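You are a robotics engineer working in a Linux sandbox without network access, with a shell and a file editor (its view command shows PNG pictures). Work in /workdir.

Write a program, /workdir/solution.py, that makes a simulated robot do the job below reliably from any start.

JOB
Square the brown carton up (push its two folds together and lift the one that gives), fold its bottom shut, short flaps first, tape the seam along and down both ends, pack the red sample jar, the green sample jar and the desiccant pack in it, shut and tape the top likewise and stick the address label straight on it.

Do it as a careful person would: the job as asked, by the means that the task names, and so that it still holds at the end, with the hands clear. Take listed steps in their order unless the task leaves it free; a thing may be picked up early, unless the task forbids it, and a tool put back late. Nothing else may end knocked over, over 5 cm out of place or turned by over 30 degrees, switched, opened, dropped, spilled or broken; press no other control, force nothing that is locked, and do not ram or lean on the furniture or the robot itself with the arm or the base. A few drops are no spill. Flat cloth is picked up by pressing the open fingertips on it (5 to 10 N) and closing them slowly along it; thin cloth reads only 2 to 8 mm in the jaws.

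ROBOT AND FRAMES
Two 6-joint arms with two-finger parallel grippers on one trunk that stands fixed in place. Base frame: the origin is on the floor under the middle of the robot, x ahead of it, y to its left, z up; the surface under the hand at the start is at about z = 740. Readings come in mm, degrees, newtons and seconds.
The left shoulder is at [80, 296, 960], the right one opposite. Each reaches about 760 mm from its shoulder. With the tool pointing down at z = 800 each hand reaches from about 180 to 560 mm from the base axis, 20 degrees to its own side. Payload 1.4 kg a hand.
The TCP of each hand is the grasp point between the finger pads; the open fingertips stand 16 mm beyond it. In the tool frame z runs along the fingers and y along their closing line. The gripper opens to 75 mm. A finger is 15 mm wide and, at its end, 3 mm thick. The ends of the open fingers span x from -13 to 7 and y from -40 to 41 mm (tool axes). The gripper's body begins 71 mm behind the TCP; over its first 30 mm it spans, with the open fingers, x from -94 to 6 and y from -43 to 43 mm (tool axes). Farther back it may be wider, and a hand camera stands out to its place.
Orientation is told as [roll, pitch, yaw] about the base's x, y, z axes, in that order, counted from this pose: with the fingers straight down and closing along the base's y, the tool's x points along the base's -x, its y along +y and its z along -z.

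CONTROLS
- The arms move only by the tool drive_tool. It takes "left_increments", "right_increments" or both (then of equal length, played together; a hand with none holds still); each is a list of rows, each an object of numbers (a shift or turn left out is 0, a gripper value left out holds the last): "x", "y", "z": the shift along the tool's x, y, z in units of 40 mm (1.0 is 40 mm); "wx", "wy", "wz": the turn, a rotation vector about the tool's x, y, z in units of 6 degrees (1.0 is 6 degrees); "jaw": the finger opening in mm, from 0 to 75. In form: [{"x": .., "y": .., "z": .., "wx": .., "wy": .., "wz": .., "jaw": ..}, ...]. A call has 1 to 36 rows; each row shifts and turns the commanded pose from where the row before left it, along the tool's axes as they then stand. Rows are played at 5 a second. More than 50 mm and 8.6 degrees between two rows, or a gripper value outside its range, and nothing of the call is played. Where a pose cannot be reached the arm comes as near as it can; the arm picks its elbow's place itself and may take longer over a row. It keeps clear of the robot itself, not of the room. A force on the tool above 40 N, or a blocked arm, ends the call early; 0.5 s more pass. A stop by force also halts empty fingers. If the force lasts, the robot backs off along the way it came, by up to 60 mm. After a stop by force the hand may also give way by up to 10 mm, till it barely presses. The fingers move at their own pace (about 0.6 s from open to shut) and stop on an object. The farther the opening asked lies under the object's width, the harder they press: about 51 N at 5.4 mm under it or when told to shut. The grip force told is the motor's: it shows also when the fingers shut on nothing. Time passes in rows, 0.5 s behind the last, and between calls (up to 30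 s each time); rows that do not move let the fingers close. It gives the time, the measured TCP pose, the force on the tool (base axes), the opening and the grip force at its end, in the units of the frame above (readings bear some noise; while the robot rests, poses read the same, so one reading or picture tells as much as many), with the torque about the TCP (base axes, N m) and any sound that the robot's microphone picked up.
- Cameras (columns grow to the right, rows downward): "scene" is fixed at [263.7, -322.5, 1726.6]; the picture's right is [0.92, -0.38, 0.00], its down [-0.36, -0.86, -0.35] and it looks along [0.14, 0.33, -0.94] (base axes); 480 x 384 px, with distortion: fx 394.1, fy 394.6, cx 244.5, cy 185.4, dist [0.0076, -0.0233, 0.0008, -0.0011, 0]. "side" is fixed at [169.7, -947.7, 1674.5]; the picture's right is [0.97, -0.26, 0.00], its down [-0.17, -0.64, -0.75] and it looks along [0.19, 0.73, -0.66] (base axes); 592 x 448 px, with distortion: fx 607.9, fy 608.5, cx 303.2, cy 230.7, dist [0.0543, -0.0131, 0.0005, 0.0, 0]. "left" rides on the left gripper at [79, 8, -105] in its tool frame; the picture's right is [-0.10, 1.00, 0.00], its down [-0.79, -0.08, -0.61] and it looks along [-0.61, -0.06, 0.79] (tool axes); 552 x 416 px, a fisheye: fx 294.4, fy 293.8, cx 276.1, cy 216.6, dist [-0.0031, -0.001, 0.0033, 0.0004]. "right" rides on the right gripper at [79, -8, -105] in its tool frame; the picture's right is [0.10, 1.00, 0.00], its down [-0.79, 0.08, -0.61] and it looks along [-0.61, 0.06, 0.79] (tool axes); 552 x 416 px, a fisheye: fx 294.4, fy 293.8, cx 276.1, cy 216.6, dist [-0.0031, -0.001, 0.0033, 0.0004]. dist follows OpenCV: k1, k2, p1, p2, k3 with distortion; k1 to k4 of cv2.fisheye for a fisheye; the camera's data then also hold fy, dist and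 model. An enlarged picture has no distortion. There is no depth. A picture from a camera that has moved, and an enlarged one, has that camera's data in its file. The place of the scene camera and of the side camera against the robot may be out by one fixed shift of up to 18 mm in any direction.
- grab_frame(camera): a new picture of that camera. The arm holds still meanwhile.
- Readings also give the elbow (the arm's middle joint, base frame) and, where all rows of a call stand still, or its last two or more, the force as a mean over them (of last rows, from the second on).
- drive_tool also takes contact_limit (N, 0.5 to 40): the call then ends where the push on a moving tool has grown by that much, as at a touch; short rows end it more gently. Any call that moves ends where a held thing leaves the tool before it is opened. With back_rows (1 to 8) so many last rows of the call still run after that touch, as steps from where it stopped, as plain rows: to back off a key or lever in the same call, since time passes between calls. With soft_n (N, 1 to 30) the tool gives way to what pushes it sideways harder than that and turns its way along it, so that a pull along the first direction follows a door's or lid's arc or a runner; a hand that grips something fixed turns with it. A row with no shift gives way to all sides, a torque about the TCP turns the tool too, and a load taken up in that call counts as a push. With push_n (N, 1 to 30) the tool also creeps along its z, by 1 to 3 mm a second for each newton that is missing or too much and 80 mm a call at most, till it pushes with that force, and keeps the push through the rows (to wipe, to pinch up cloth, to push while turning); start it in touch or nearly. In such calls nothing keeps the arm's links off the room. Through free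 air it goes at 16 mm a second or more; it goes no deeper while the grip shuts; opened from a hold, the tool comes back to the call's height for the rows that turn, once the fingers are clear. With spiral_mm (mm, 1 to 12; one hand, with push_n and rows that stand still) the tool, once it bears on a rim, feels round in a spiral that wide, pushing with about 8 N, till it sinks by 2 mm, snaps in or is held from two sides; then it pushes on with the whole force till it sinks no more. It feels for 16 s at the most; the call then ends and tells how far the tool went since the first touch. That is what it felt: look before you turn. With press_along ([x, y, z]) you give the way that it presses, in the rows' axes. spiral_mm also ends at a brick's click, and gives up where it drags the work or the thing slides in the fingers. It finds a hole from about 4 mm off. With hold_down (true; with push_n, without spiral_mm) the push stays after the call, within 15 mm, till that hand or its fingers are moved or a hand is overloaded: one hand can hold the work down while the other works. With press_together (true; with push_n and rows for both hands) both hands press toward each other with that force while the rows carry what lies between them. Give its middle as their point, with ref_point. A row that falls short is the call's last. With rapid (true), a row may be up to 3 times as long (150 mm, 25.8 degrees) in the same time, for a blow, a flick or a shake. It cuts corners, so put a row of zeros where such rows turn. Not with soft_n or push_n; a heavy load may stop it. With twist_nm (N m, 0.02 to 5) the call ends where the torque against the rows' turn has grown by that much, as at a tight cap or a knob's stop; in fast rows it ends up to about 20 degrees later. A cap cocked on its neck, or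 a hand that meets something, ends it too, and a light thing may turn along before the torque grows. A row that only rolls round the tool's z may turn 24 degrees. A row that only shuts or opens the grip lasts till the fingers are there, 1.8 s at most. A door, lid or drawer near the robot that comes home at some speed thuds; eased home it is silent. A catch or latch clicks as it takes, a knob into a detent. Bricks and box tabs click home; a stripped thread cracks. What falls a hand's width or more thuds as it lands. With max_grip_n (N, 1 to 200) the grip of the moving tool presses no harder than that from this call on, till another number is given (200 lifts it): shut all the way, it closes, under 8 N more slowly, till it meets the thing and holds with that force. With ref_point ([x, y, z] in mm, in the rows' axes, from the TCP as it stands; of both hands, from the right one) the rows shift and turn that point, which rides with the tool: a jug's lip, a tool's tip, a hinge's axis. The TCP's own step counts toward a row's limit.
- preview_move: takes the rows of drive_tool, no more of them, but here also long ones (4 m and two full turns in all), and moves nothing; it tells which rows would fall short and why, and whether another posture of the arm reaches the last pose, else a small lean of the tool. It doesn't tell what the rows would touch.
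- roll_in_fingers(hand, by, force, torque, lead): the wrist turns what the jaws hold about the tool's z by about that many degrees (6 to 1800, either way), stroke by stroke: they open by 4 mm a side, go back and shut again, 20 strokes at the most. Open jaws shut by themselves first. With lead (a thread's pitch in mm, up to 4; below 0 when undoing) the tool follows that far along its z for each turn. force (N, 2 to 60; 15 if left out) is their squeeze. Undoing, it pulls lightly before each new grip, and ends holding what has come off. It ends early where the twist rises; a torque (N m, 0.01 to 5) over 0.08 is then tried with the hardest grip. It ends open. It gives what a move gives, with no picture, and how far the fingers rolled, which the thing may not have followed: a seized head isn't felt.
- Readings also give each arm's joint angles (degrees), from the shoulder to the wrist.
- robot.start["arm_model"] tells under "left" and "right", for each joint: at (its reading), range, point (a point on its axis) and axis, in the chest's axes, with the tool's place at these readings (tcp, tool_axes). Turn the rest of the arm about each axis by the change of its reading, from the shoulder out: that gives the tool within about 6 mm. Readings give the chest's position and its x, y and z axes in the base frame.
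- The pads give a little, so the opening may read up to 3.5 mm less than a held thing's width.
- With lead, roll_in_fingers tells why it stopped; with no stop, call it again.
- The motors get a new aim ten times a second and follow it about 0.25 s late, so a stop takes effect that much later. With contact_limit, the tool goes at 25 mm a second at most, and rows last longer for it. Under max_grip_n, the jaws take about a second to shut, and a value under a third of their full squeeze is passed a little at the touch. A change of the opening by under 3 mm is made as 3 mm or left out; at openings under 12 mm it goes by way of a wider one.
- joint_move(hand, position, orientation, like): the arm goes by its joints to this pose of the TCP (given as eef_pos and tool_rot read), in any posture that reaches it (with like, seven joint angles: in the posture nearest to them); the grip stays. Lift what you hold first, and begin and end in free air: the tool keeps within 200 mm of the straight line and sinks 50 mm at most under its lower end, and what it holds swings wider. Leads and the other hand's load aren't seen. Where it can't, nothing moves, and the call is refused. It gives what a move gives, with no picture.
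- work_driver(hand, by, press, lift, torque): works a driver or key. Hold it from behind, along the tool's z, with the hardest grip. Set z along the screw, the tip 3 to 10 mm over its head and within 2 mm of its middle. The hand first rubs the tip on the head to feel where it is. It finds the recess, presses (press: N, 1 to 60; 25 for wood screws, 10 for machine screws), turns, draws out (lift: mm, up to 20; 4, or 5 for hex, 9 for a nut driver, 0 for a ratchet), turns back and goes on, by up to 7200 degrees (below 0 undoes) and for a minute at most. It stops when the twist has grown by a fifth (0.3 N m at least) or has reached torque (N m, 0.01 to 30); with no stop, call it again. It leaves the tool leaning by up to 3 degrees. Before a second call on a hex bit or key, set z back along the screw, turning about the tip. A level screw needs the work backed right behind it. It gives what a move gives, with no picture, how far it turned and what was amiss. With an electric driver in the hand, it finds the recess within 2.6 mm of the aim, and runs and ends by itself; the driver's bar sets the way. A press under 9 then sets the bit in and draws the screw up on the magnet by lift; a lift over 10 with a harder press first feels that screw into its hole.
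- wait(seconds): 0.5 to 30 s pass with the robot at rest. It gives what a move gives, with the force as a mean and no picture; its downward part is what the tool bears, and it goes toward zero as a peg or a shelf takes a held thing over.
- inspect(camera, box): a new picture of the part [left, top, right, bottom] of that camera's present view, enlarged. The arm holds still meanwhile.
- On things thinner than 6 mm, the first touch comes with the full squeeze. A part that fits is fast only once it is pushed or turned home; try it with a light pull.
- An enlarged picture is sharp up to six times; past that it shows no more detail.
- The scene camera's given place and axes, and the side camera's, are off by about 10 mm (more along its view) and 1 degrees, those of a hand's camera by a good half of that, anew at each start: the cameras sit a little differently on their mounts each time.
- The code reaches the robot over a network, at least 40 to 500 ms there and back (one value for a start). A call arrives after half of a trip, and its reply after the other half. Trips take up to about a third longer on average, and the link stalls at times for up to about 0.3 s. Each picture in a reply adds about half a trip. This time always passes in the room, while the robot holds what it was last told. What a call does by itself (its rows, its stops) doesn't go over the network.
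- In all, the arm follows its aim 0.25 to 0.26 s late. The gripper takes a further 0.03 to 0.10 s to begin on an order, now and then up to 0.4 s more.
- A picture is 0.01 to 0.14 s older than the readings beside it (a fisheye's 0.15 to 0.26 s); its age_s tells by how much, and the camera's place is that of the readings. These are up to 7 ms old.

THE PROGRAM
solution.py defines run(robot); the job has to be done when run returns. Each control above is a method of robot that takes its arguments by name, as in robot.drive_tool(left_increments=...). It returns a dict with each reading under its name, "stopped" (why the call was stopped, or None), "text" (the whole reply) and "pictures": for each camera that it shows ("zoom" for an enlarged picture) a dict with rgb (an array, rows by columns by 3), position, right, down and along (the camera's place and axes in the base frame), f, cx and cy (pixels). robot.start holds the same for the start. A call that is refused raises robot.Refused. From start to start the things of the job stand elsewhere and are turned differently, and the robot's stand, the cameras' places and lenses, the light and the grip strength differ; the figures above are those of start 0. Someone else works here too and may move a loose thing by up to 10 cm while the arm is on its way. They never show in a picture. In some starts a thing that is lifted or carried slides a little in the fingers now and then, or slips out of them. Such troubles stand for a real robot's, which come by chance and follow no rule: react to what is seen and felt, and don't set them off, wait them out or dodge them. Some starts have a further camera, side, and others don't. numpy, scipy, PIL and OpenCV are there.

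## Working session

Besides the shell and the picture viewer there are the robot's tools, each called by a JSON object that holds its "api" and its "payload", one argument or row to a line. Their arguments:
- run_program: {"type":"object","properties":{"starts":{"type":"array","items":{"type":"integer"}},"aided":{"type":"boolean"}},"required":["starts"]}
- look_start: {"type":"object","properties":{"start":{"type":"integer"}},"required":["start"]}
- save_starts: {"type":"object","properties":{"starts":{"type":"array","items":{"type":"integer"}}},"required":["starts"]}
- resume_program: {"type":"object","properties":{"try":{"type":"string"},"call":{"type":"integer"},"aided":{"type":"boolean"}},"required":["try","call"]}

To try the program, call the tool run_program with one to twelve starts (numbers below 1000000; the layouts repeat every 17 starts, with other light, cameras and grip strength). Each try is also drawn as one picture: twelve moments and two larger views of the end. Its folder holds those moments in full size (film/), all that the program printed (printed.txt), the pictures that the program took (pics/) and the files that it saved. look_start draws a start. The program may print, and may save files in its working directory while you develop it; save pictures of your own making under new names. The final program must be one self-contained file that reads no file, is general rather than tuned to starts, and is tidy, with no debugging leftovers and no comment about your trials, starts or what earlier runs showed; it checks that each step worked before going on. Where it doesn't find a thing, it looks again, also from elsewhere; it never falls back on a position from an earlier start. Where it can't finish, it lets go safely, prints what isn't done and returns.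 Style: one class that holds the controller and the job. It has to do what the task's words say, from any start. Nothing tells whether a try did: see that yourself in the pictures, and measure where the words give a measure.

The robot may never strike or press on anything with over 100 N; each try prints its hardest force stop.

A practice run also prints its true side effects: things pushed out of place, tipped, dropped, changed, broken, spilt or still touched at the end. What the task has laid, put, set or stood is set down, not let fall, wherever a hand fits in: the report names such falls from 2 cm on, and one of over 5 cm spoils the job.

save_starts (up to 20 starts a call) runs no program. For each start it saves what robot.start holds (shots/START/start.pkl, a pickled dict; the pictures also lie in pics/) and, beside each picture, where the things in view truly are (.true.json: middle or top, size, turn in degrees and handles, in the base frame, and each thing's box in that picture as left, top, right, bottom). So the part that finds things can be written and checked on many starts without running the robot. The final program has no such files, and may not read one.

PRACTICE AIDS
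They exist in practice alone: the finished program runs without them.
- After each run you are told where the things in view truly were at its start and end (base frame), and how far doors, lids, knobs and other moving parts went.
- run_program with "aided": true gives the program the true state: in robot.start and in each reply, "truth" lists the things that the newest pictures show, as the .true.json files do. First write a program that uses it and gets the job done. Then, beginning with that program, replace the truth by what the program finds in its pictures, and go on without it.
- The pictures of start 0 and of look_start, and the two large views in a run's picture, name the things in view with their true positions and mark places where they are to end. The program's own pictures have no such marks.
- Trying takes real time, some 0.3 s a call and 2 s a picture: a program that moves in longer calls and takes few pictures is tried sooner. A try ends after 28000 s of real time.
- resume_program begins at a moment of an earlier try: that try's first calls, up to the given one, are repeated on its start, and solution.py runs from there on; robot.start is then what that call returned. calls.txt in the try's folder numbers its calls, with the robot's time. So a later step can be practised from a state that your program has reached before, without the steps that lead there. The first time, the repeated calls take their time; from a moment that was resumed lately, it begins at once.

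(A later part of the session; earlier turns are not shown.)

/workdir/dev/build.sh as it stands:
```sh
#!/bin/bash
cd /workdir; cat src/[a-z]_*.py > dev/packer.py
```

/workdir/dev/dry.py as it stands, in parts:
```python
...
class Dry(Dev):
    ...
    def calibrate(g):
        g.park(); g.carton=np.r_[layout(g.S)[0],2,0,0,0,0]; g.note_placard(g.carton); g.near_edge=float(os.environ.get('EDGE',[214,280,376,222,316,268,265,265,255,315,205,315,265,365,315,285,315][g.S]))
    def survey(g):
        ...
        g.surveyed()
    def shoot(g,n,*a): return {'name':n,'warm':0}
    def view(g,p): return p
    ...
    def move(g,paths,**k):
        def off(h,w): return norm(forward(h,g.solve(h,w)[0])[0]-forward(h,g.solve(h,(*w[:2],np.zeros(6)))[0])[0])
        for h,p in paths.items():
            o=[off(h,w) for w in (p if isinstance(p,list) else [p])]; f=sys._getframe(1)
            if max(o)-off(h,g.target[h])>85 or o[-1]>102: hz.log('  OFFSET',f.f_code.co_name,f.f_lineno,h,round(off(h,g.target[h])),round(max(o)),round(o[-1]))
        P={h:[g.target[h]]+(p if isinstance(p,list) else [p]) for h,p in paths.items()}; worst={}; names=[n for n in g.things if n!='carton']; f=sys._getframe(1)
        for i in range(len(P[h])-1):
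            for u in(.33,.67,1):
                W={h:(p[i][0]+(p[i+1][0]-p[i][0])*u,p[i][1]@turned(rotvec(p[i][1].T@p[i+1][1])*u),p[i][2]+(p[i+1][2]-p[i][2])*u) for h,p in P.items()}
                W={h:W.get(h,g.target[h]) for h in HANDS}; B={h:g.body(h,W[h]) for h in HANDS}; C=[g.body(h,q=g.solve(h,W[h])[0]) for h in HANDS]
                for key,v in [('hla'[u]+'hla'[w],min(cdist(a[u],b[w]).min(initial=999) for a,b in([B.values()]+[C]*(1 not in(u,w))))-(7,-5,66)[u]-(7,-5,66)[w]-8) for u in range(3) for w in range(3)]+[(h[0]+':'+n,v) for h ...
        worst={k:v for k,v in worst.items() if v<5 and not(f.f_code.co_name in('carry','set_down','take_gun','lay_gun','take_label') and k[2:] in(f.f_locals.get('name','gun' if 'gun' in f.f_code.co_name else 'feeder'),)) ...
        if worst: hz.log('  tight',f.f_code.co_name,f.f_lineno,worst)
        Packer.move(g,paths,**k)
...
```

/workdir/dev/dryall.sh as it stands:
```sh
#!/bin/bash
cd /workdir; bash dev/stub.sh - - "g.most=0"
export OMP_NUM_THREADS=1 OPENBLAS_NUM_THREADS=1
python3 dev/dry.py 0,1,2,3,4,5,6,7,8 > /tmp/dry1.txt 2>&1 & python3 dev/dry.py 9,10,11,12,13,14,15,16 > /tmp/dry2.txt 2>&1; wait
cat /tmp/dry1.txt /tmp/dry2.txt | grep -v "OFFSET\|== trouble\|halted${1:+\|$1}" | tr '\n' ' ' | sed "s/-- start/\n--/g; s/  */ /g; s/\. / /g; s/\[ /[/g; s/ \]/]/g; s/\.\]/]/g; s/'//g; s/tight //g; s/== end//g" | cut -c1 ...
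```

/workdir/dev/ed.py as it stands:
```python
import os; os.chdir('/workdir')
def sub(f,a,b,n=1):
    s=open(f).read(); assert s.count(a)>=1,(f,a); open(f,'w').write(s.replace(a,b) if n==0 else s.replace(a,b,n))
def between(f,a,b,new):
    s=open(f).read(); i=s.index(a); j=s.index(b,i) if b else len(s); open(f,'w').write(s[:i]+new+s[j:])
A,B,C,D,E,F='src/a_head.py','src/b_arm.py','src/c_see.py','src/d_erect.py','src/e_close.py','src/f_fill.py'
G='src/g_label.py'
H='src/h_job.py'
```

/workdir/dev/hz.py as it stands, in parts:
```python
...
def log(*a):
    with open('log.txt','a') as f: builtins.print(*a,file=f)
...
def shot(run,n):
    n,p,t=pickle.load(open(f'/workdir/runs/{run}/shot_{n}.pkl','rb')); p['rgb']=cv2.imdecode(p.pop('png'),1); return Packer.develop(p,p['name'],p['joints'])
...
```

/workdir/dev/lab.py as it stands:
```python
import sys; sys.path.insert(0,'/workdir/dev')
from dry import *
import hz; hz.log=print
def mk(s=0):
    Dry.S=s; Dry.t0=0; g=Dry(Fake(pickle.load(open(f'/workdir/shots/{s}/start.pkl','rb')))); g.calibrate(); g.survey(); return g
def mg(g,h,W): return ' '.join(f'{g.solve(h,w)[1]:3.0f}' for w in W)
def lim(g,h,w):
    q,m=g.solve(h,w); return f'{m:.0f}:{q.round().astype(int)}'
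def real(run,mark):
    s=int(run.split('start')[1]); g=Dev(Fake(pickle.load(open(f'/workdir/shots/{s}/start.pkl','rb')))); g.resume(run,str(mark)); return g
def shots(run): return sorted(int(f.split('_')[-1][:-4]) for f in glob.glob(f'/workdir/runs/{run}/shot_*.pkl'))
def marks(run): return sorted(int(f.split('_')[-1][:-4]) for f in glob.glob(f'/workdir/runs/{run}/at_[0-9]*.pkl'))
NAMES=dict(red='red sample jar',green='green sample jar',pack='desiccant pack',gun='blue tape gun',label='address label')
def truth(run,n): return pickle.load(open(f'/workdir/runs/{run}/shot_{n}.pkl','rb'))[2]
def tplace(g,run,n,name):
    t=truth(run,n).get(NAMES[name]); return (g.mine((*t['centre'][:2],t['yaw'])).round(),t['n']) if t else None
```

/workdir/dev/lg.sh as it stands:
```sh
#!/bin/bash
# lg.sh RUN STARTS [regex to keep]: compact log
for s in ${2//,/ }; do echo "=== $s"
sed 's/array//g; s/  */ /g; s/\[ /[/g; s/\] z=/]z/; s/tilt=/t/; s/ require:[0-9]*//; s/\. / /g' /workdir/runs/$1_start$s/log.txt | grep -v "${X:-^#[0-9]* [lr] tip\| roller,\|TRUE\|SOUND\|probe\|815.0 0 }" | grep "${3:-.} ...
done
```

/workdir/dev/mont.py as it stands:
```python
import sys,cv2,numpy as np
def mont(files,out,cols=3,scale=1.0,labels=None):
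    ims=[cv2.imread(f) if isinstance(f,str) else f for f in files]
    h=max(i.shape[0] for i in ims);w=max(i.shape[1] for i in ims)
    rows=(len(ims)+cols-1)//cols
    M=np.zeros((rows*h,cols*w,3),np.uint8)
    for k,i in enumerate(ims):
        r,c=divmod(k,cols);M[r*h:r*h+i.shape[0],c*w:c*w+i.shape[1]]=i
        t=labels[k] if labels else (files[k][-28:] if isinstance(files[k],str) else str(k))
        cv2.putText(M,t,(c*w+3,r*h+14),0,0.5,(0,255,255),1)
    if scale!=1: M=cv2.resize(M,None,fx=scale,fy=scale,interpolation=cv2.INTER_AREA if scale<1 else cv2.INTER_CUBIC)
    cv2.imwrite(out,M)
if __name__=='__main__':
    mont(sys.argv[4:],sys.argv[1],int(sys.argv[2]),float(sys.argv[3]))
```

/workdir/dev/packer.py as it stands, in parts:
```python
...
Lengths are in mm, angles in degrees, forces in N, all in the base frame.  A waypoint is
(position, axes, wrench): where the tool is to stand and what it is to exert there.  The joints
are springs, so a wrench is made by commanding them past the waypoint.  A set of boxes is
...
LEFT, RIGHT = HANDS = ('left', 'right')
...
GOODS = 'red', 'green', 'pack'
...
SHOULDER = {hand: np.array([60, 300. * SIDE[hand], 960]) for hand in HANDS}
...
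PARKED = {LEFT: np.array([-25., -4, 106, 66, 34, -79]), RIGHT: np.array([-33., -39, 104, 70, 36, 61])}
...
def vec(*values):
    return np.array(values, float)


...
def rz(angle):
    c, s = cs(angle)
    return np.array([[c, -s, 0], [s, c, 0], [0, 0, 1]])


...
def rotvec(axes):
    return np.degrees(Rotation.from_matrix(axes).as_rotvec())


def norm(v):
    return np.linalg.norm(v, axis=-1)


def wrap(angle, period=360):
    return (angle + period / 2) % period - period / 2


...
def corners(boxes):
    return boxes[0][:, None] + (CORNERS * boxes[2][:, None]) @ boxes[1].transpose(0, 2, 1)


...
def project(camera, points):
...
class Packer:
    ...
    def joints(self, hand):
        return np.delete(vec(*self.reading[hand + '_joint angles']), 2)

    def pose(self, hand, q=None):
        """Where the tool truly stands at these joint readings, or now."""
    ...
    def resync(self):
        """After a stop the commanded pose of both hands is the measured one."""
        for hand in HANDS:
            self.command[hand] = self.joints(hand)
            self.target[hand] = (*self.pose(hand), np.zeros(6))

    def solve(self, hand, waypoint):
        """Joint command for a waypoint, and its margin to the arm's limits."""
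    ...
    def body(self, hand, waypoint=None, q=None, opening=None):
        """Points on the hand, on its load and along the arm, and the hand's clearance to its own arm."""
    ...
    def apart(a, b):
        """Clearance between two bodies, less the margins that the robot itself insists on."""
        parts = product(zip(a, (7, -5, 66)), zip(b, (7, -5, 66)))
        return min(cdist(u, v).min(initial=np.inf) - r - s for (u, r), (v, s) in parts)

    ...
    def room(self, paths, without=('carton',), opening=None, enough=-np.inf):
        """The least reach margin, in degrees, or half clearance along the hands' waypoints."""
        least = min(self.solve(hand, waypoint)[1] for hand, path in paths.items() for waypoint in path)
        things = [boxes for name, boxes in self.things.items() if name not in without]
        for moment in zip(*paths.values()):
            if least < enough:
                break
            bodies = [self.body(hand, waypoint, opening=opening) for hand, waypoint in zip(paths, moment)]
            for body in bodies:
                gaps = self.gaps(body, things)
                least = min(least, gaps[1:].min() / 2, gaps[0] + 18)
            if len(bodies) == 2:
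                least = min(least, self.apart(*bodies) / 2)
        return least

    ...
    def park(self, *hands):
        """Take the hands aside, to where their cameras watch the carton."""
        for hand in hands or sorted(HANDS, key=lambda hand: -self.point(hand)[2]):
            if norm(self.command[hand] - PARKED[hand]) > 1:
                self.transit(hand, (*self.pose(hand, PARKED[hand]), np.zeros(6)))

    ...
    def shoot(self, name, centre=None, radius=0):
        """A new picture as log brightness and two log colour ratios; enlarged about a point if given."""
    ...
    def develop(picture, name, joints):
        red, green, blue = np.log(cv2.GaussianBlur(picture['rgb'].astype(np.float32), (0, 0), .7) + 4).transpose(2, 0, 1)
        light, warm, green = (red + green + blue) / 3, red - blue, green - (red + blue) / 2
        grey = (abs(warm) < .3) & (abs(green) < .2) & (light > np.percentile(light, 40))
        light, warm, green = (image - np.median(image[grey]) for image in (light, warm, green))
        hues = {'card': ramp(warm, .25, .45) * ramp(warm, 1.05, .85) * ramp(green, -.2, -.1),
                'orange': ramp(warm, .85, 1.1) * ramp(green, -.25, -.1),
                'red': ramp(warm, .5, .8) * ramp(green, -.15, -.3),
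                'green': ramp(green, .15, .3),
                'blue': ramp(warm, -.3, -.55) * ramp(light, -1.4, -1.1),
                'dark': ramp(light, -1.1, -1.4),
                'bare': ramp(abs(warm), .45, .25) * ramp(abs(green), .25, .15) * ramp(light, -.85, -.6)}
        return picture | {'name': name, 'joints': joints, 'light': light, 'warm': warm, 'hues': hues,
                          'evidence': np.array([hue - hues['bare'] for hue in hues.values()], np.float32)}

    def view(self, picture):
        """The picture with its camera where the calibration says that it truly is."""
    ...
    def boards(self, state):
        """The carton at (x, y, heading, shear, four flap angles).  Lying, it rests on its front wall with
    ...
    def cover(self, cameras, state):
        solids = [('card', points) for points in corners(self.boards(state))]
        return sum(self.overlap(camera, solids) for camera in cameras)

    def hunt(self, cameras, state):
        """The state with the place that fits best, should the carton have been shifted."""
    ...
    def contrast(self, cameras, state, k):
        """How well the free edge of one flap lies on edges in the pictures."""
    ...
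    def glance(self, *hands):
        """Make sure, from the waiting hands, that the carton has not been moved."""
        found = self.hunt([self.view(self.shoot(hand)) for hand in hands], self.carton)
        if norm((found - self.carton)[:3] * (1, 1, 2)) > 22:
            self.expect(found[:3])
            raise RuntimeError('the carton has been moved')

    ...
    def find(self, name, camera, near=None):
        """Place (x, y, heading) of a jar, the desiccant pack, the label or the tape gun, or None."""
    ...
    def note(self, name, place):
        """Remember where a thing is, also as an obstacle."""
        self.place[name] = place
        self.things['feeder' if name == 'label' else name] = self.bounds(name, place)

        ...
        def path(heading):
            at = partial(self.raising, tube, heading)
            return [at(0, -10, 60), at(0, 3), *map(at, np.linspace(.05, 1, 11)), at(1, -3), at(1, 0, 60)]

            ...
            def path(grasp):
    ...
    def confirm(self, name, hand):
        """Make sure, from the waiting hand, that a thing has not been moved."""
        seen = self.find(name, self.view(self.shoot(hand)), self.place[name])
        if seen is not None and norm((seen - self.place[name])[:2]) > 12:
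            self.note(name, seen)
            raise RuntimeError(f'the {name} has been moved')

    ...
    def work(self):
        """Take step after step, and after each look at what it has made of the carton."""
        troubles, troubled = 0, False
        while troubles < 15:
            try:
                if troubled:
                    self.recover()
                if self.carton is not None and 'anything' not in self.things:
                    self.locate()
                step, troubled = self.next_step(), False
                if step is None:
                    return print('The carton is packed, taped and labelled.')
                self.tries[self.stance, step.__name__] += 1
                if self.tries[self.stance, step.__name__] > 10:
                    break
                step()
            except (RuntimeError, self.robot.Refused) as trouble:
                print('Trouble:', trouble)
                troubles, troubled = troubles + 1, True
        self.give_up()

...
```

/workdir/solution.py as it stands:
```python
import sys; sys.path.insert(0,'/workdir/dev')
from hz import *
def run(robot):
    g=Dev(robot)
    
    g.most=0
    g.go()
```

View /tmp/m.png

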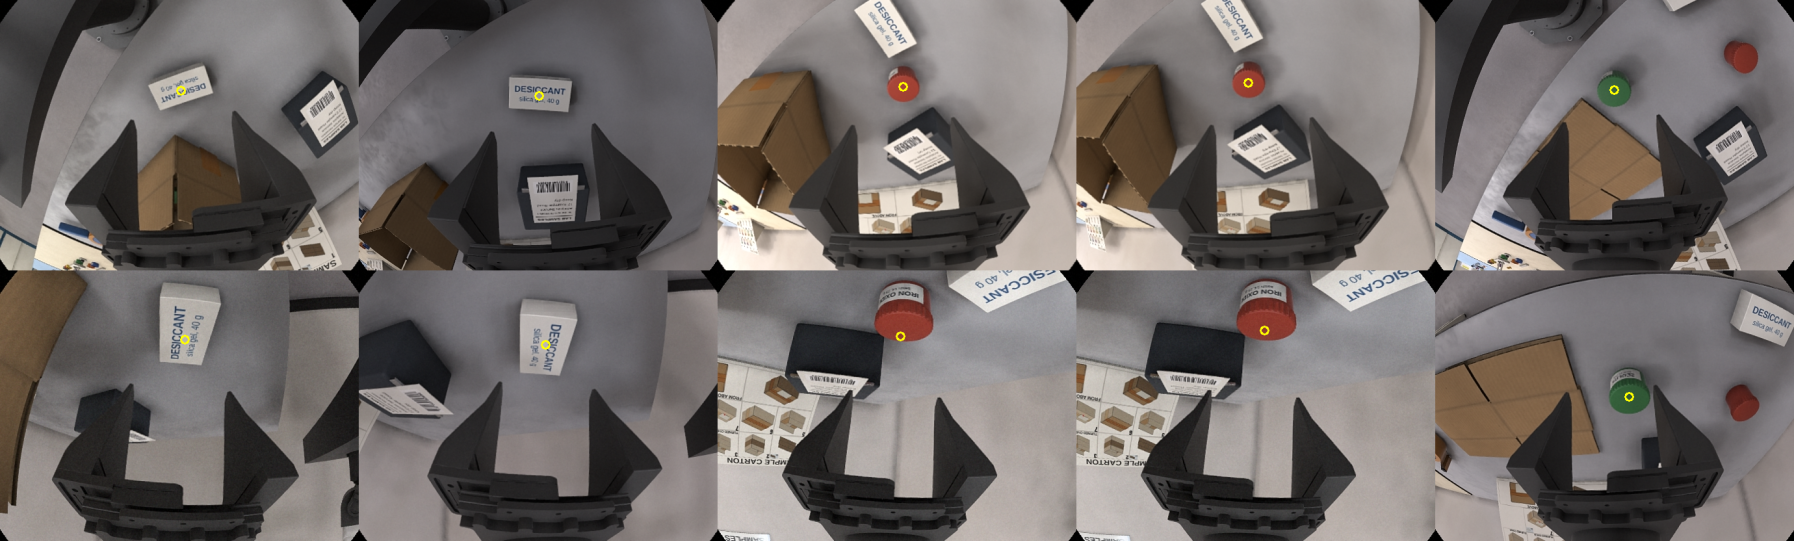

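```bash
cd /workdir && python3 - <<'E'
import sys; sys.path.insert(0,'/workdir/dev')
from ed import *
sub(C,"""        return picture | {'name': name, 'joints': joints, 'light': light, 'warm': warm, 'hues': hues,
                          'evidence': np.array([hue - hues['bare'] for hue in hues.values()], np.float32)}
""","""        evidence = [image - hues['bare'] * (.1 if hue in GOODS else 1) for hue, image in hues.items()]
        return picture | {'name': name, 'joints': joints, 'light': light, 'warm': warm, 'hues': hues,
                          'evidence': np.array(evidence, np.float32)}
""")
between(F,"""        seen = self.find(name, self.view(self.shoot(hand)), self.place[name])""","""            self.note(name, seen)""","""        camera, last = self.view(self.shoot(hand)), self.place[name]
        seen, (x, y) = self.find(name, camera, last), last[:2] - camera['position'][:2]
        if seen is not None and norm(wrap(seen - last, vec(2000, 2000, 180)) @ rz(np.degrees(np.arctan2(y, x))) / (20, 10, 12)) > 1:
""")
E
cat > /tmp/t.py <<'E'
import sys; sys.path.insert(0,'/workdir/dev')
from lab import *
for s,n,name in((4,275,'red'),(4,290,'red'),(4,305,'red'),(4,320,'red'),(5,49,'green')):
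    run=f'089_start{s}'; g=real(run,f'trouble{n}'); S=[k for k in shots(run) if k<=n][-2:]
    for k in S:
        c=g.view(hz.shot(run,k)); last=real(run,max(m for m in marks(run) if m<n)).place[name]; f=g.find(name,c,last); print('  ',k,c['name'],c['position'].round(),f,tplace(g,run,k,name))
run='089_start4'; g=real(run,marks(run)[-1]); print(g.carton); cams=[g.view(hz.shot(run,k)) for k in shots(run)[-3:-1]]; f=g.hunt(cams,g.carton); print(f,[g.hunt([c],g.carton)[:3] for c in cams],g.cover(cams,f),g.cover(cams,g.carton))
def draw(c,*states):
    im=c['rgb'][...,::-1].copy()
    for st,col in zip(states,((0,255,0),(0,0,255))):
        for P in corners(g.boards(st)): cv2.polylines(im,[cv2.convexHull(project(c,P).astype(np.int32))],True,col)
    return im
cv2.imwrite('/tmp/m.png',np.hstack([draw(c,g.carton,f) for c in cams]))
E
bash dev/build.sh; python3 /tmp/t.py; bash dev/lg.sh 089 4 | tail -4
```

```text
   272 left [ 339.  199. 1036.] [491.5 134.5   0. ] (array([489., 137., -35.]), 272)
   275 right [366.  55. 865.] [487. 136.   0.] (array([489., 137., -35.]), 275)
   287 left [ 347.  206. 1036.] [492. 134.   0.] (array([489., 137., -35.]), 287)
   290 right [363.  51. 862.] [485.5 134.5   0. ] (array([489., 137., -35.]), 290)
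   302 left [ 347.  206. 1036.] [492. 133.   0.] (array([489., 137., -35.]), 302)
   305 right [371.  54. 866.] [486.5 136.    0. ] (array([489., 137., -35.]), 305)
   317 left [ 353.  206. 1037.] [492. 133.   0.] (array([489., 137., -35.]), 317)
   320 right [370.  53. 865.] [486.5 136.5   0. ] (array([489., 137., -35.]), 320)
   47 left [ 274.  137. 1044.] [351.5  52.    0. ] (array([350.,  53., -69.]), 47)
   49 left [246.  65. 948.] [412.   66.5   0. ] (array([408.,  66., -71.]), 49)
[ 460.5 -137.6  143.9   89.7   36.8   85.    39.9   92.5]
[ 460.5 -137.6  139.9   89.7   36.8   85.    39.9   92.5] [array([ 460.5, -137.6,  143.9]), array([ 455.5, -142.6,  143.9])] 62618.18433047086 61909.07441345602
#450 TROUBLE the carton has been moved press_long:1347 fold_pair:1287 approach:556 glance:842
#451 snap bbf=90 btf=35 fbf=90 ftf=38 ltf=86 rbf=90 rtf=86 rw=90 [459 -137.7 143.8]z792 t90
halted
== end call 451 t=1060.9
```

View /tmp/m.png

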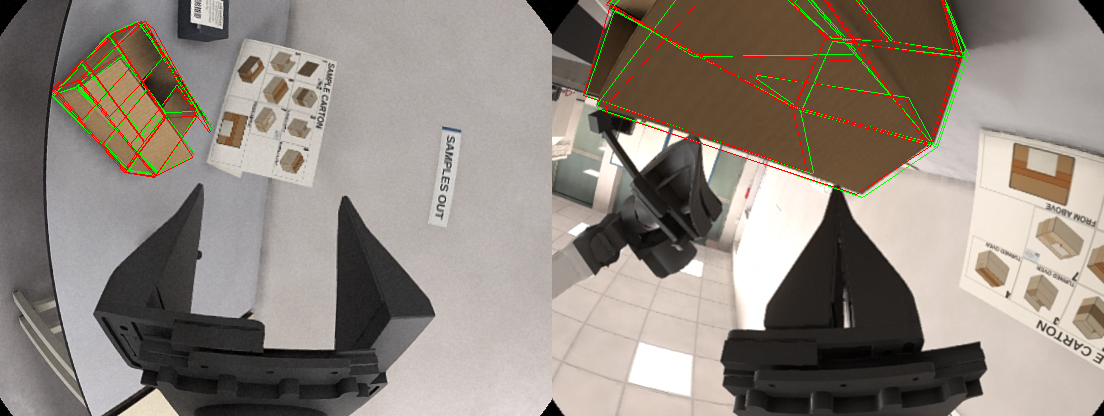

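```bash
cd /workdir && cat >> dev/lab.py <<'E'
def draw(g,c,*states):
    im=c['rgb'][...,::-1].copy()
    for st,col in zip(states,((0,255,0),(0,0,255))):
        for P in corners(g.boards(st)): cv2.polylines(im,[cv2.convexHull(project(c,P).astype(np.int32))],True,col)
    return im
E
cat > /tmp/t.py <<'E'
import sys; sys.path.insert(0,'/workdir/dev')
from lab import *
run='089_start4'; g=real(run,marks(run)[-1]); print(g.carton); cams=[g.view(hz.shot(run,k)) for k in shots(run)[-2:]]; f=g.hunt(cams,g.carton); print(f,[g.hunt([c],g.carton)[:3] for c in cams],g.cover(cams,f),g.cover(cams,g.carton))
cv2.imwrite('/tmp/m.png',np.hstack([draw(g,c,g.carton,f) for c in cams]+[(cams[1]['hues']['card']*255).astype(np.uint8)[...,None].repeat(3,2)]))
E
python3 /tmp/t.py
```

```text
[ 460.5 -137.6  143.9   89.7   36.8   85.    39.9   92.5]
[ 445.5 -147.6  153.9   89.7   36.8   85.    39.9   92.5] [array([ 455.5, -142.6,  143.9]), array([ 455.5, -137.6,  145.9])] 106804.46577075869 104903.88956718892
```

View /tmp/m.png

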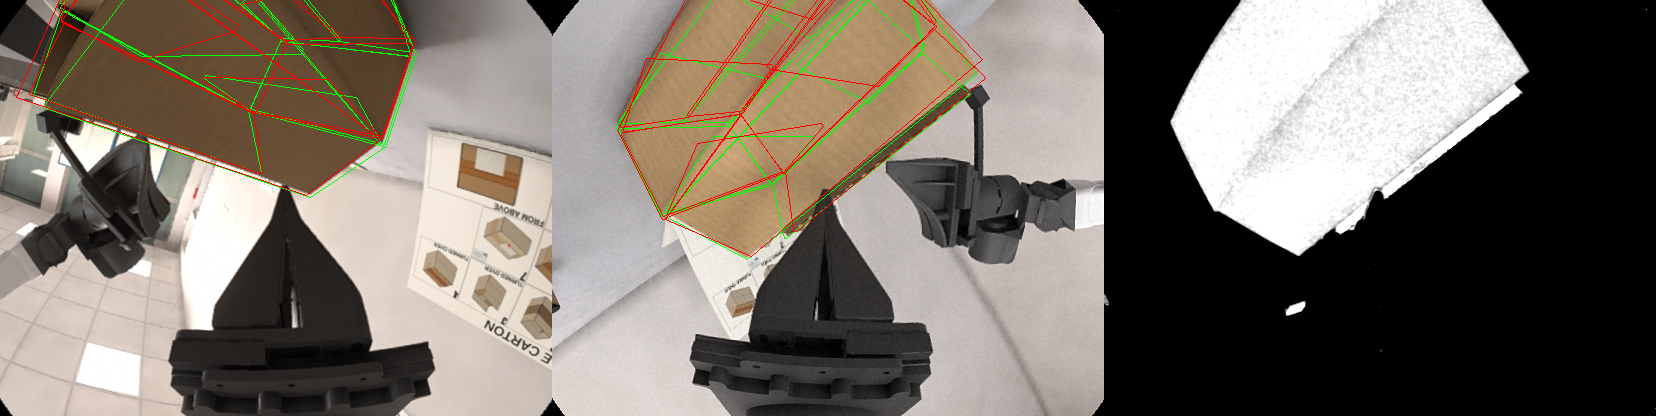

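```bash
cd /workdir && cat > /tmp/t.py <<'E'
import sys,re; sys.path.insert(0,'/workdir/dev')
from lab import *
rng=np.random.default_rng(0)
for run in ('089_start4','089_start3'):
  for n,step in re.findall(r'#(\d+) t=\d+ -> (\w+)',open(f'/workdir/runs/{run}/log.txt').read()):
    n=int(n)
    if step not in('lock_tube','stand_up','fold_short','fold_far','fold_near','press_long','roll_quarter'): continue
    g=real(run,n); S=[k for k in shots(run) if n<k<n+9][:2]
    if len(S)>1 and S[1]!=S[0]+1: S=S[:1]
    cams=[g.view(hz.shot(run,k)) for k in S]; out=[]
    for d in [(0,0,0),(25,0,0),(-25,0,0),(0,25,0),(0,-25,0),(0,0,15),(0,0,-15)]:
        st=g.carton+np.r_[d,[0]*5]; f=g.hunt(cams,st); out.append(f'{norm((f-st)[:3]*(1,1,2)):3.0f}/{100*(1-g.cover(cams,st)/g.cover(cams,f)):2.0f}')
    print(step[:9].ljust(9),len(S),round(g.cover(cams,g.carton)/1000),*out)
E
python3 /tmp/t.py; cat > /tmp/t2.py <<'E'
import sys; sys.path.insert(0,'/workdir/dev')
from lab import *
for n in (308,322,335,348):
    g=real('089_start1',f'trouble{n}'); a,b=g.body(LEFT),g.body(RIGHT)
    print(g.joints(LEFT),g.joints(RIGHT),g.jaw,[[round(cdist(a[u],b[w]).min(initial=999)) for u in(0,2)] for w in(0,2)],[np.unravel_index(cdist(a[u],b[w]).argmin(),(len(a[u]),len(b[w]))) for u,w in((0,0),(2,0),(0,2))],g.pose(RIGHT)[0],len(a[0]))
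E
python3 /tmp/t2.py | sed 's/np.int64//g'
```

```text
lock_tube 2 96   5/ 1  30/13  20/ 4  25/19  25/15  28/11  32/13
stand_up  1 38   0/ 0  25/13  25/12  20/10  30/12  28/10  32/11
fold_shor 2 98   5/ 5  30/27 125/21  25/11  25/13  28/13  32/12
fold_far  2 81   5/ 3  30/26  20/15  25/13  25/18  32/20  28/23
fold_near 1 17   6/ 6  30/49  20/55  26/24  26/14  41/52  32/45
press_lon 2 109   5/ 1  30/13  20/ 6  23/12  32/11  32/10  28/ 5
roll_quar 2 139   5/ 2  30/18  20/ 8  25/16  25/11  28/ 8  28/11
roll_quar 2 144   5/ 2  30/20  20/14  25/14  25/14  28/10  32/ 9
fold_shor 2 83   5/ 2  30/32 101/11  25/11  25/16  28/18  32/19
fold_far  2 85   5/ 3  30/28  20/16  25/16  25/18  32/20  28/22
fold_near 1 20   6/ 4  30/44  20/51  30/25  20/12  32/48  32/41
press_lon 2 105  27/ 2  46/14  24/ 6  23/12  29/10  23/ 8  21/ 5
lock_tube 2 98   5/ 0  30/ 9  20/ 5  21/16  25/18  29/11  28/11
lock_tube 2 136   7/ 1  30/ 8  21/ 3  21/11  30/12  33/ 7  29/ 9
lock_tube 2 135   7/ 0  30/ 7  21/ 4  21/11  30/12  28/ 7  28/10
stand_up  1 38   0/ 0  26/13  26/10  20/14  30/13  28/10  32/12
fold_shor 2 104   7/ 1  25/25 134/25  21/ 8  30/12  28/12  32/ 9
fold_far  2 82   0/ 0  25/21  25/21  25/14  25/16  32/21  28/22
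fold_near 1 19   0/ 0  25/42  25/60  25/24  25/13  32/60  28/45
press_lon 2 120   5/ 1  30/13  20/ 7  22/11  31/11  28/ 9  21/ 7
roll_quar 2 145   5/ 2  30/17  20/ 9  25/15  25/12  28/ 8  32/12
roll_quar 2 150   5/ 0  30/16  20/12  25/14  25/15  32/ 9  28/12
fold_shor 2 86   0/ 0  25/26  25/27  20/ 9  25/12  28/14  32/14
fold_far  2 87   0/ 0  25/28  25/18  25/14  25/15  32/21  28/23
fold_near 1 21   0/ 0  20/30  43/53  25/25  18/ 5  32/52  28/36
press_lon 2 113   6/ 1  30/13  27/ 7  42/11  26/10  32/ 7  25/ 6
[-24.6  -3.7 105.4  66.5  34.6 -78.8] [62.1 69.6 32.1 35.9 84.8 -9.3] {'left': 75.0, 'right': 70.0} [[34, 212], [87, 262]] [((7), (117)), ((13), (121)), ((3), (13))] [350.9 283.  846.6] 210
[-24.8  -3.6 106.   65.9  34.5 -78.7] [62.2 69.6 32.5 36.7 83.  -8.8] {'left': 75.0, 'right': 70.0} [[35, 212], [88, 263]] [((7), (117)), ((0), (102)), ((3), (13))] [342.9 281.9 842.6] 210
[-24.8  -3.9 105.9  66.1  34.5 -78.3] [62.4 67.2 37.  33.2 82.9 -9.7] {'left': 75.0, 'right': 70.0} [[33, 209], [90, 263]] [((7), (117)), ((0), (102)), ((3), (13))] [341.6 283.7 846.9] 210
[-24.4  -4.1 106.2  65.6  34.8 -78.2] [ 62.4  66.   38.2  35.3  94.6 -33.4] {'left': 75.0, 'right': 70.0} [[34, 213], [92, 263]] [((7), (115)), ((0), (121)), ((3), (13))] [384.4 255.9 851.9] 210
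```

```bash
cd /workdir && python3 - <<'E'
import sys; sys.path.insert(0,'/workdir/dev')
from ed import *
sub(C,"""        found = self.hunt([self.view(self.shoot(hand)) for hand in hands], self.carton)
        if norm((found - self.carton)[:3] * (1, 1, 2)) > 22:
""","""        cameras = [self.view(self.shoot(hand)) for hand in hands]
        found = self.hunt(cameras, self.carton)
        if norm((found - self.carton)[:3] * (1, 1, 2)) > 19 and self.cover(cameras, found) > 1.04 * self.cover(cameras, self.carton):
""")
sub(B,"""        things = [boxes for name, boxes in self.things.items() if name not in without]
""","""        things = [boxes for name, boxes in self.things.items() if name not in without]
        idle = [self.body(hand, q=PARKED[hand], opening=75) for hand in HANDS if hand not in paths]
""")
sub(B,"""            if len(bodies) == 2:
                least = min(least, self.apart(*bodies) / 2)
""","""            least = min(least, self.apart(*bodies, *idle) / 2 - 15 * len(idle))
""")
d='/workdir/dev/dry.py'
sub(d,"C=[g.body(h,q=g.solve(h,W[h])[0]) for h in HANDS]","Q={h:g.solve(h,W[h])[0] for h in HANDS}; o=g.offset; g.offset={h:np.zeros(6) for h in HANDS}; C=[g.body(h,q=Q[h]) for h in HANDS]; g.offset=o")
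sub(d,"for key,v in [('hla'[u]+'hla'[w],min(cdist(a[u],b[w]).min(initial=999) for a,b in([B.values()]+[C]*(1 not in(u,w))))-(7,-5,66)[u]-(7,-5,66)[w]-8) for u in range(3) for w in range(3)]",
 "for key,v in [('hla'[u]+'hla'[w],cdist(B[LEFT][u],B[RIGHT][w]).min(initial=999)-(0,0,45)[u]-(0,0,45)[w]-5) for u in range(3) for w in range(3)]+[('HLA'[u]+'HLA'[w],cdist(C[0][u],C[1][w]).min()-(7,-5,66)[u]-(7,-5,66)[w]) for u in(0,2) for w in(0,2)]")
sub(d,"        g.park(); g.carton=","        if os.environ.get('J'): J=np.random.default_rng(g.S+int(os.environ['J'])*77); g.offset={h:J.choice((-1,1),6)*J.uniform((.3,.3,.3,1.5,1.5,1.5),(2,2,2.5,4.2,4.2,4.2)) for h in HANDS}; g.resync()\n        g.park(); g.carton=")
E
cat > /tmp/t2.py <<'E'
import sys; sys.path.insert(0,'/workdir/dev')
from lab import *
for s in range(6): g=real(f'089_start{s}',marks(f'089_start{s}')[0]); print(*g.offset.values(),g.base[LEFT][0]-SHOULDER[LEFT],rotvec(g.base[LEFT][1]))
for n in (308,322,335,348):
    g=real('089_start1',f'trouble{n}'); g.offset={h:np.zeros(6) for h in HANDS}; g.base={h:(SHOULDER[h],np.eye(3)) for h in HANDS}; a,b=g.body(LEFT),g.body(RIGHT); print([[round(cdist(a[u],b[w]).min(initial=999)) for u in(0,2)] for w in(0,2)])
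E
bash dev/build.sh; python3 /tmp/t2.py; bash dev/lg.sh 089 3 | head -9; bash dev/lg.sh 089 4,5 'lock\|stand_up\|#[89][0-9] seen\|#1[0-2][0-9] seen'; J=1 bash dev/dryall.sh " drag\| carry [rgp]\| gun" | sed 's/The carton is packed, taped and labelled/OK/; s/ call .*//'
```

```text
[ 1.5 -0.   0.2 -0.3  2.8  3.7] [ 0.2 -0.   2.3  1.4  1.9 -2.7] [-6.5 -1.7 -5.5] [-0.4 -1.1  0. ]
[-0.9  0.1  0.3  0.7 -0.6 -2.2] [-0.2 -0.   0.6 -2.9 -2.8  1.8] [ 4.   1.3 -5.1] [-0.2 -1.1  0. ]
[-0.4 -0.7  0.3  0.9 -0.2  0.1] [ 0.8 -0.8  0.8 -3.1  0.2  0.8] [ 7.7  0.3 -8.8] [ 0.  -0.9  0. ]
[-0.1 -0.4 -0.1 -1.5 -1.8  2.4] [-0.3 -0.7  1.   1.3  0.8  3.9] [-5.9  2.7 -4. ] [-0. -1.  0.]
[-0.2 -1.2  0.4  1.8 -1.1  1.5] [ 0.7 -0.5  0.7  0.2  2.1  2.6] [ 2.6  0.2 -5.6] [ 0.2 -0.4  0. ]
[ 0.5 -0.8  0.2  1.5  0.7 -2.9] [ 0.5 -0.1  1.3 -0.6  1.  -0.4] [ 1.3 -1.2 -8.4] [ 0.  -1.1  0. ]
[[42, 219], [84, 260]]
[[42, 218], [85, 261]]
[[40, 214], [86, 262]]
[[40, 216], [89, 261]]
=== 3
 >calibrate
gauge [1.2 -4.1 0.1] >survey
#45 seen [417 -212 -41 2 2 2 2 1] | [417.2 -211.6 -130.9]z746 t0? >open_flat
#81 seen [429 -275 1 1 0 3 1 1] | [384.8 -228.7 -88.9]z746 t0? >open_flat
#97 seen [429 -253 1 37 3 5 2 4] | [430.9 -252.6 -88.9]z792 t0? >lock_tube
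#118 seen [431 -201 2 88 0 14 1 3] | lbf=57 rw=87 [431.7 -200.1 -87.9]z824 t0 >lock_tube
#137 seen [434 -200 0 88 1 6 1 3] | lbf=60 rw=87 [435.7 -199 -89.9]z824 t0? >lock_tube
#156 seen [438 -198 -2 88 1 75 2 3] | lbf=78 rw=88 [439.2 -197 -91.9]z824 t0? >stand_up
=== 4

#85 seen [453 -177 -1 38 7 0 1 4] | [451.9 -177.2 -91.2]z792 t0? >lock_tube
#105 seen [456 -122 0 88 1 59 1 1] | lbf=59 rw=87 [453.6 -121.7 -91.2]z824 t0 >stand_up
#117 seen [445 -211 88 94 2 60 -2 1] | lbf=59 rw=86 [440.8 -210.2 -92.2]z871 t90
#129 seen [448 -209 87 93 0 76 -2 102] | lbf=96 rbf=98 rw=88 [443.3 -209.2 -93.2]z871 t90
=== 5

#81 seen [455 -198 0 1 3 1 -1 0] | [454.7 -197.6 -89.7]z746 t0?
#97 seen [455 -178 0 38 8 1 0 6] | [454.6 -178.6 -89.7]z792 t0? >lock_tube
#117 seen [455 -124 0 88 2 60 -1 0] | lbf=59 rw=87 [453.9 -123.6 -89.7]z824 t0 >stand_up
#129 seen [446 -201 88 95 4 58 -1 2] | lbf=59 rw=86 [446.8 -200.2 -91.7]z871 t90

-- 0 CRASH KeyError(position) [work:1818, open_flat:1198, make_room:1091, ready_gun:1437, shift_gun:61, shift_gun:1409, take_gun:60, take_gun:1375, confirm:1568] 
-- 1 CRASH KeyError(position) [work:1818, open_flat:1198, make_room:1093, put_aside:1650, carry:59, carry:1594, confirm:1568] 
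-- 2 #3 TROUBLE no posture fits open_flat:1198 make_room:1091 ready_gun:1437 shift_gun:61 shift_gun:1409 choose:544 require:51 
-- 3 CRASH KeyError(position) [work:1818, open_flat:1198, make_room:1091, ready_gun:1437, shift_gun:61, shift_gun:1409, take_gun:60, take_gun:1375, confirm:1568] 
-- 4 CRASH KeyError(position) [work:1818, open_flat:1198, make_room:1093, put_aside:1650, carry:59, carry:1594, confirm:1568] 
-- 5 CRASH KeyError(position) [work:1818, open_flat:1201, make_room:1093, put_aside:1650, carry:59, carry:1594, confirm:1568] 
-- 6 CRASH KeyError(position) [work:1818, open_flat:1198, make_room:1093, put_aside:1650, carry:59, carry:1594, confirm:1568] 
-- 7 CRASH KeyError(position) [work:1818, open_flat:1201, make_room:1093, put_aside:1650, carry:59, carry:1594, confirm:1568] 
-- 8 CRASH KeyError(position) [work:1818, open_flat:1198, make_room:1093, put_aside:1650, carry:59, carry:1594, confirm:1568] 
-- 9 CRASH KeyError(position) [work:1818, open_flat:1198, make_room:1093, put_aside:1650, carry:59, carry:1594, confirm:1568] 
-- 10 CRASH KeyError(position) [work:1818, open_flat:1198, make_room:1091, ready_gun:1437, shift_gun:61, shift_gun:1409, take_gun:60, take_gun:1375, confirm:1568] 
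-- 11 CRASH KeyError(position) [work:1818, open_flat:1198, make_room:1093, put_aside:1650, carry:59, carry:1594, confirm:1568] 
-- 12 CRASH KeyError(position) [work:1818, open_flat:1198, make_room:1091, ready_gun:1437, shift_gun:61, shift_gun:1409, take_gun:60, take_gun:1375, confirm:1568] 
-- 13 CRASH KeyError(position) [work:1818, open_flat:1198, make_room:1093, put_aside:1650, carry:59, carry:1594, confirm:1568] 
-- 14 CRASH KeyError(position) [work:1818, open_flat:1198, make_room:1091, ready_gun:1437, shift_gun:61, shift_gun:1409, take_gun:60, take_gun:1375, confirm:1568] 
-- 15 CRASH KeyError(position) [work:1818, open_flat:1198, make_room:1093, put_aside:1650, carry:59, carry:1594, confirm:1568] 
-- 16 CRASH KeyError(position) [work:1818, open_flat:1198, make_room:1093, put_aside:1650, carry:59, carry:1594, confirm:1568] 
```

```bash
cd /workdir && python3 - <<'E'
import sys; sys.path.insert(0,'/workdir/dev')
from ed import *
sub('/workdir/dev/dry.py',"return {'name':n,'warm':0}","return {'name':n,'warm':0,'position':np.zeros(3)}")
E
X=zzz bash dev/lg.sh 089 1 | sed -n '/^#96/,/^#119/p'; cat > /tmp/t.py <<'E'
import sys,re; sys.path.insert(0,'/workdir/dev')
from lab import *
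run='089_start3'; g=real(run,118); cams=[g.view(hz.shot(run,k)) for k in (116,117,118)]; st=g.carton.copy(); st[5]=57
for c in cams:
    print(c['name'],[round(g.contrast([c],np.r_[st[:5],a,st[6:]],1)*100) for a in range(0,91,5)])
ims=[cv2.resize(draw(g,c,st),(552,416)) for c in cams]; raw=[cv2.resize(c['rgb'][...,::-1],(552,416)) for c in cams]
f=sorted(glob.glob('/workdir/runs/089_start1/pics/*zoom.png')); print([x[-12:] for x in f[:8]])
cv2.imwrite('/tmp/m.png',np.vstack([np.hstack(ims),np.hstack(raw)]))
E
python3 /tmp/t.py
```

```text
#96 seen [449 -179 1 39 5 2 1 3] | [446.9 -178.7 -89.6]z794 t0? >lock_tube
#108 TROUBLE the tube does not get square lock_tube:1174
#109 snap rw=66 [448.5 -130.7 -89.6]z818 t1
#109 l tip=[423.3 15.9 741.2] e=[-3.3 13.9 -2.2] er=[1.5 2.4 1.9] F=[-2.1 7.6 7.8] w=0.0
#109 r tip=[430 -242.4 892.6] e=[1.1 -83.9 10.2] er=[-18.9 -2.1 -0 ] F=[0.1 -15.6 28.6] w=74.7
#119 seen [448 -154 1 38 5 2 1 4] | [446.7 -153.7 -89.6]z794 t0? >lock_tube
scene [29, 30, 26, 18, 11, 10, 10, 10, 10, 10, 10, 10, 10, 10, 10, 10, 10, 10, 10]
left [15, 15, 15, 28, 28, 23, 22, 5, 3, 4, 4, 23, 23, 6, 7, 6, 8, 10, 10]
right [1, 3, 7, 9, 10, 8, 9, 11, 11, 13, 12, 17, 15, 13, 13, 11, 10, 10, 10]
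['050_zoom.png', '051_zoom.png', '056_zoom.png', '101_zoom.png', '120_zoom.png', '137_zoom.png', '146_zoom.png', '169_zoom.png']
```

View /tmp/m.png

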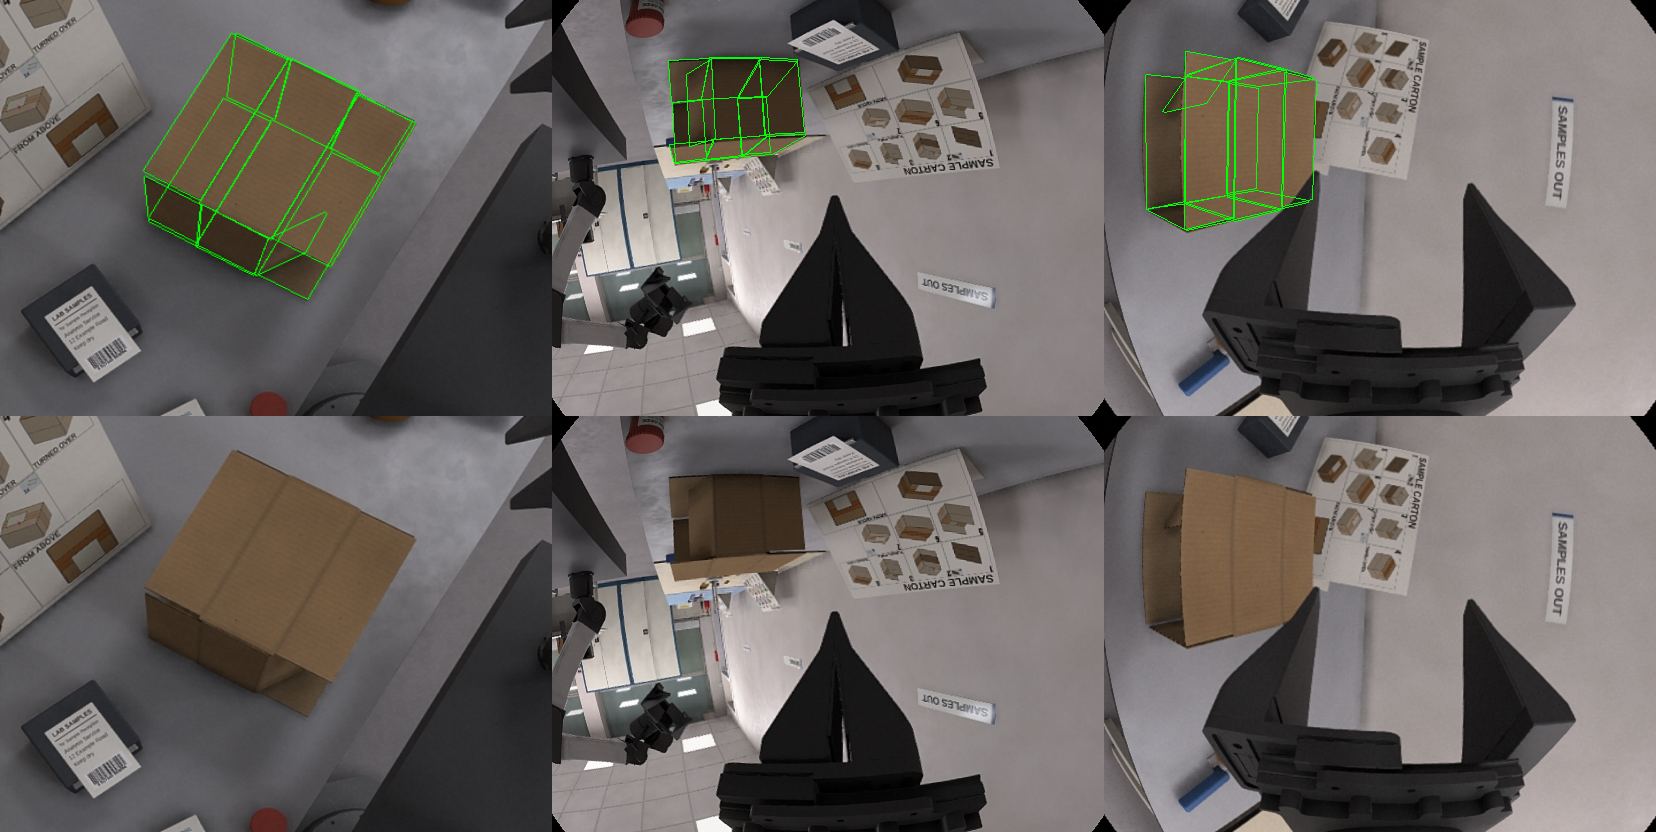

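```bash
cd /workdir && d=runs/089_start1/pics; ls $d/1[23]*.png | tr '\n' ' ' | sed "s#$d/##g"; python3 dev/mont.py /tmp/m.png 3 1.1 $(ls $d/1[23]*.png | grep -A3 120_zoom | tail -1) $(ls $d/1[23]*.png | grep -A5 120_zoom | tail -2|head -1) $d/137_zoom.png; sed -n '100,108p' runs/089_start1/calls.txt | cut -c1-150
```

```text
120_zoom.png 121_left.png 122_right.png 126_left.png 127_right.png 137_zoom.png 100 212.9 s grab_frame
101 214.6 s drive_tool
102 216.3 s drive_tool
103 221.4 s drive_tool
104 223.1 s drive_tool
105 224.8 s drive_tool
106 226.2 s drive_tool
107 227.8 s drive_tool
108 229.2 s drive_tool
```

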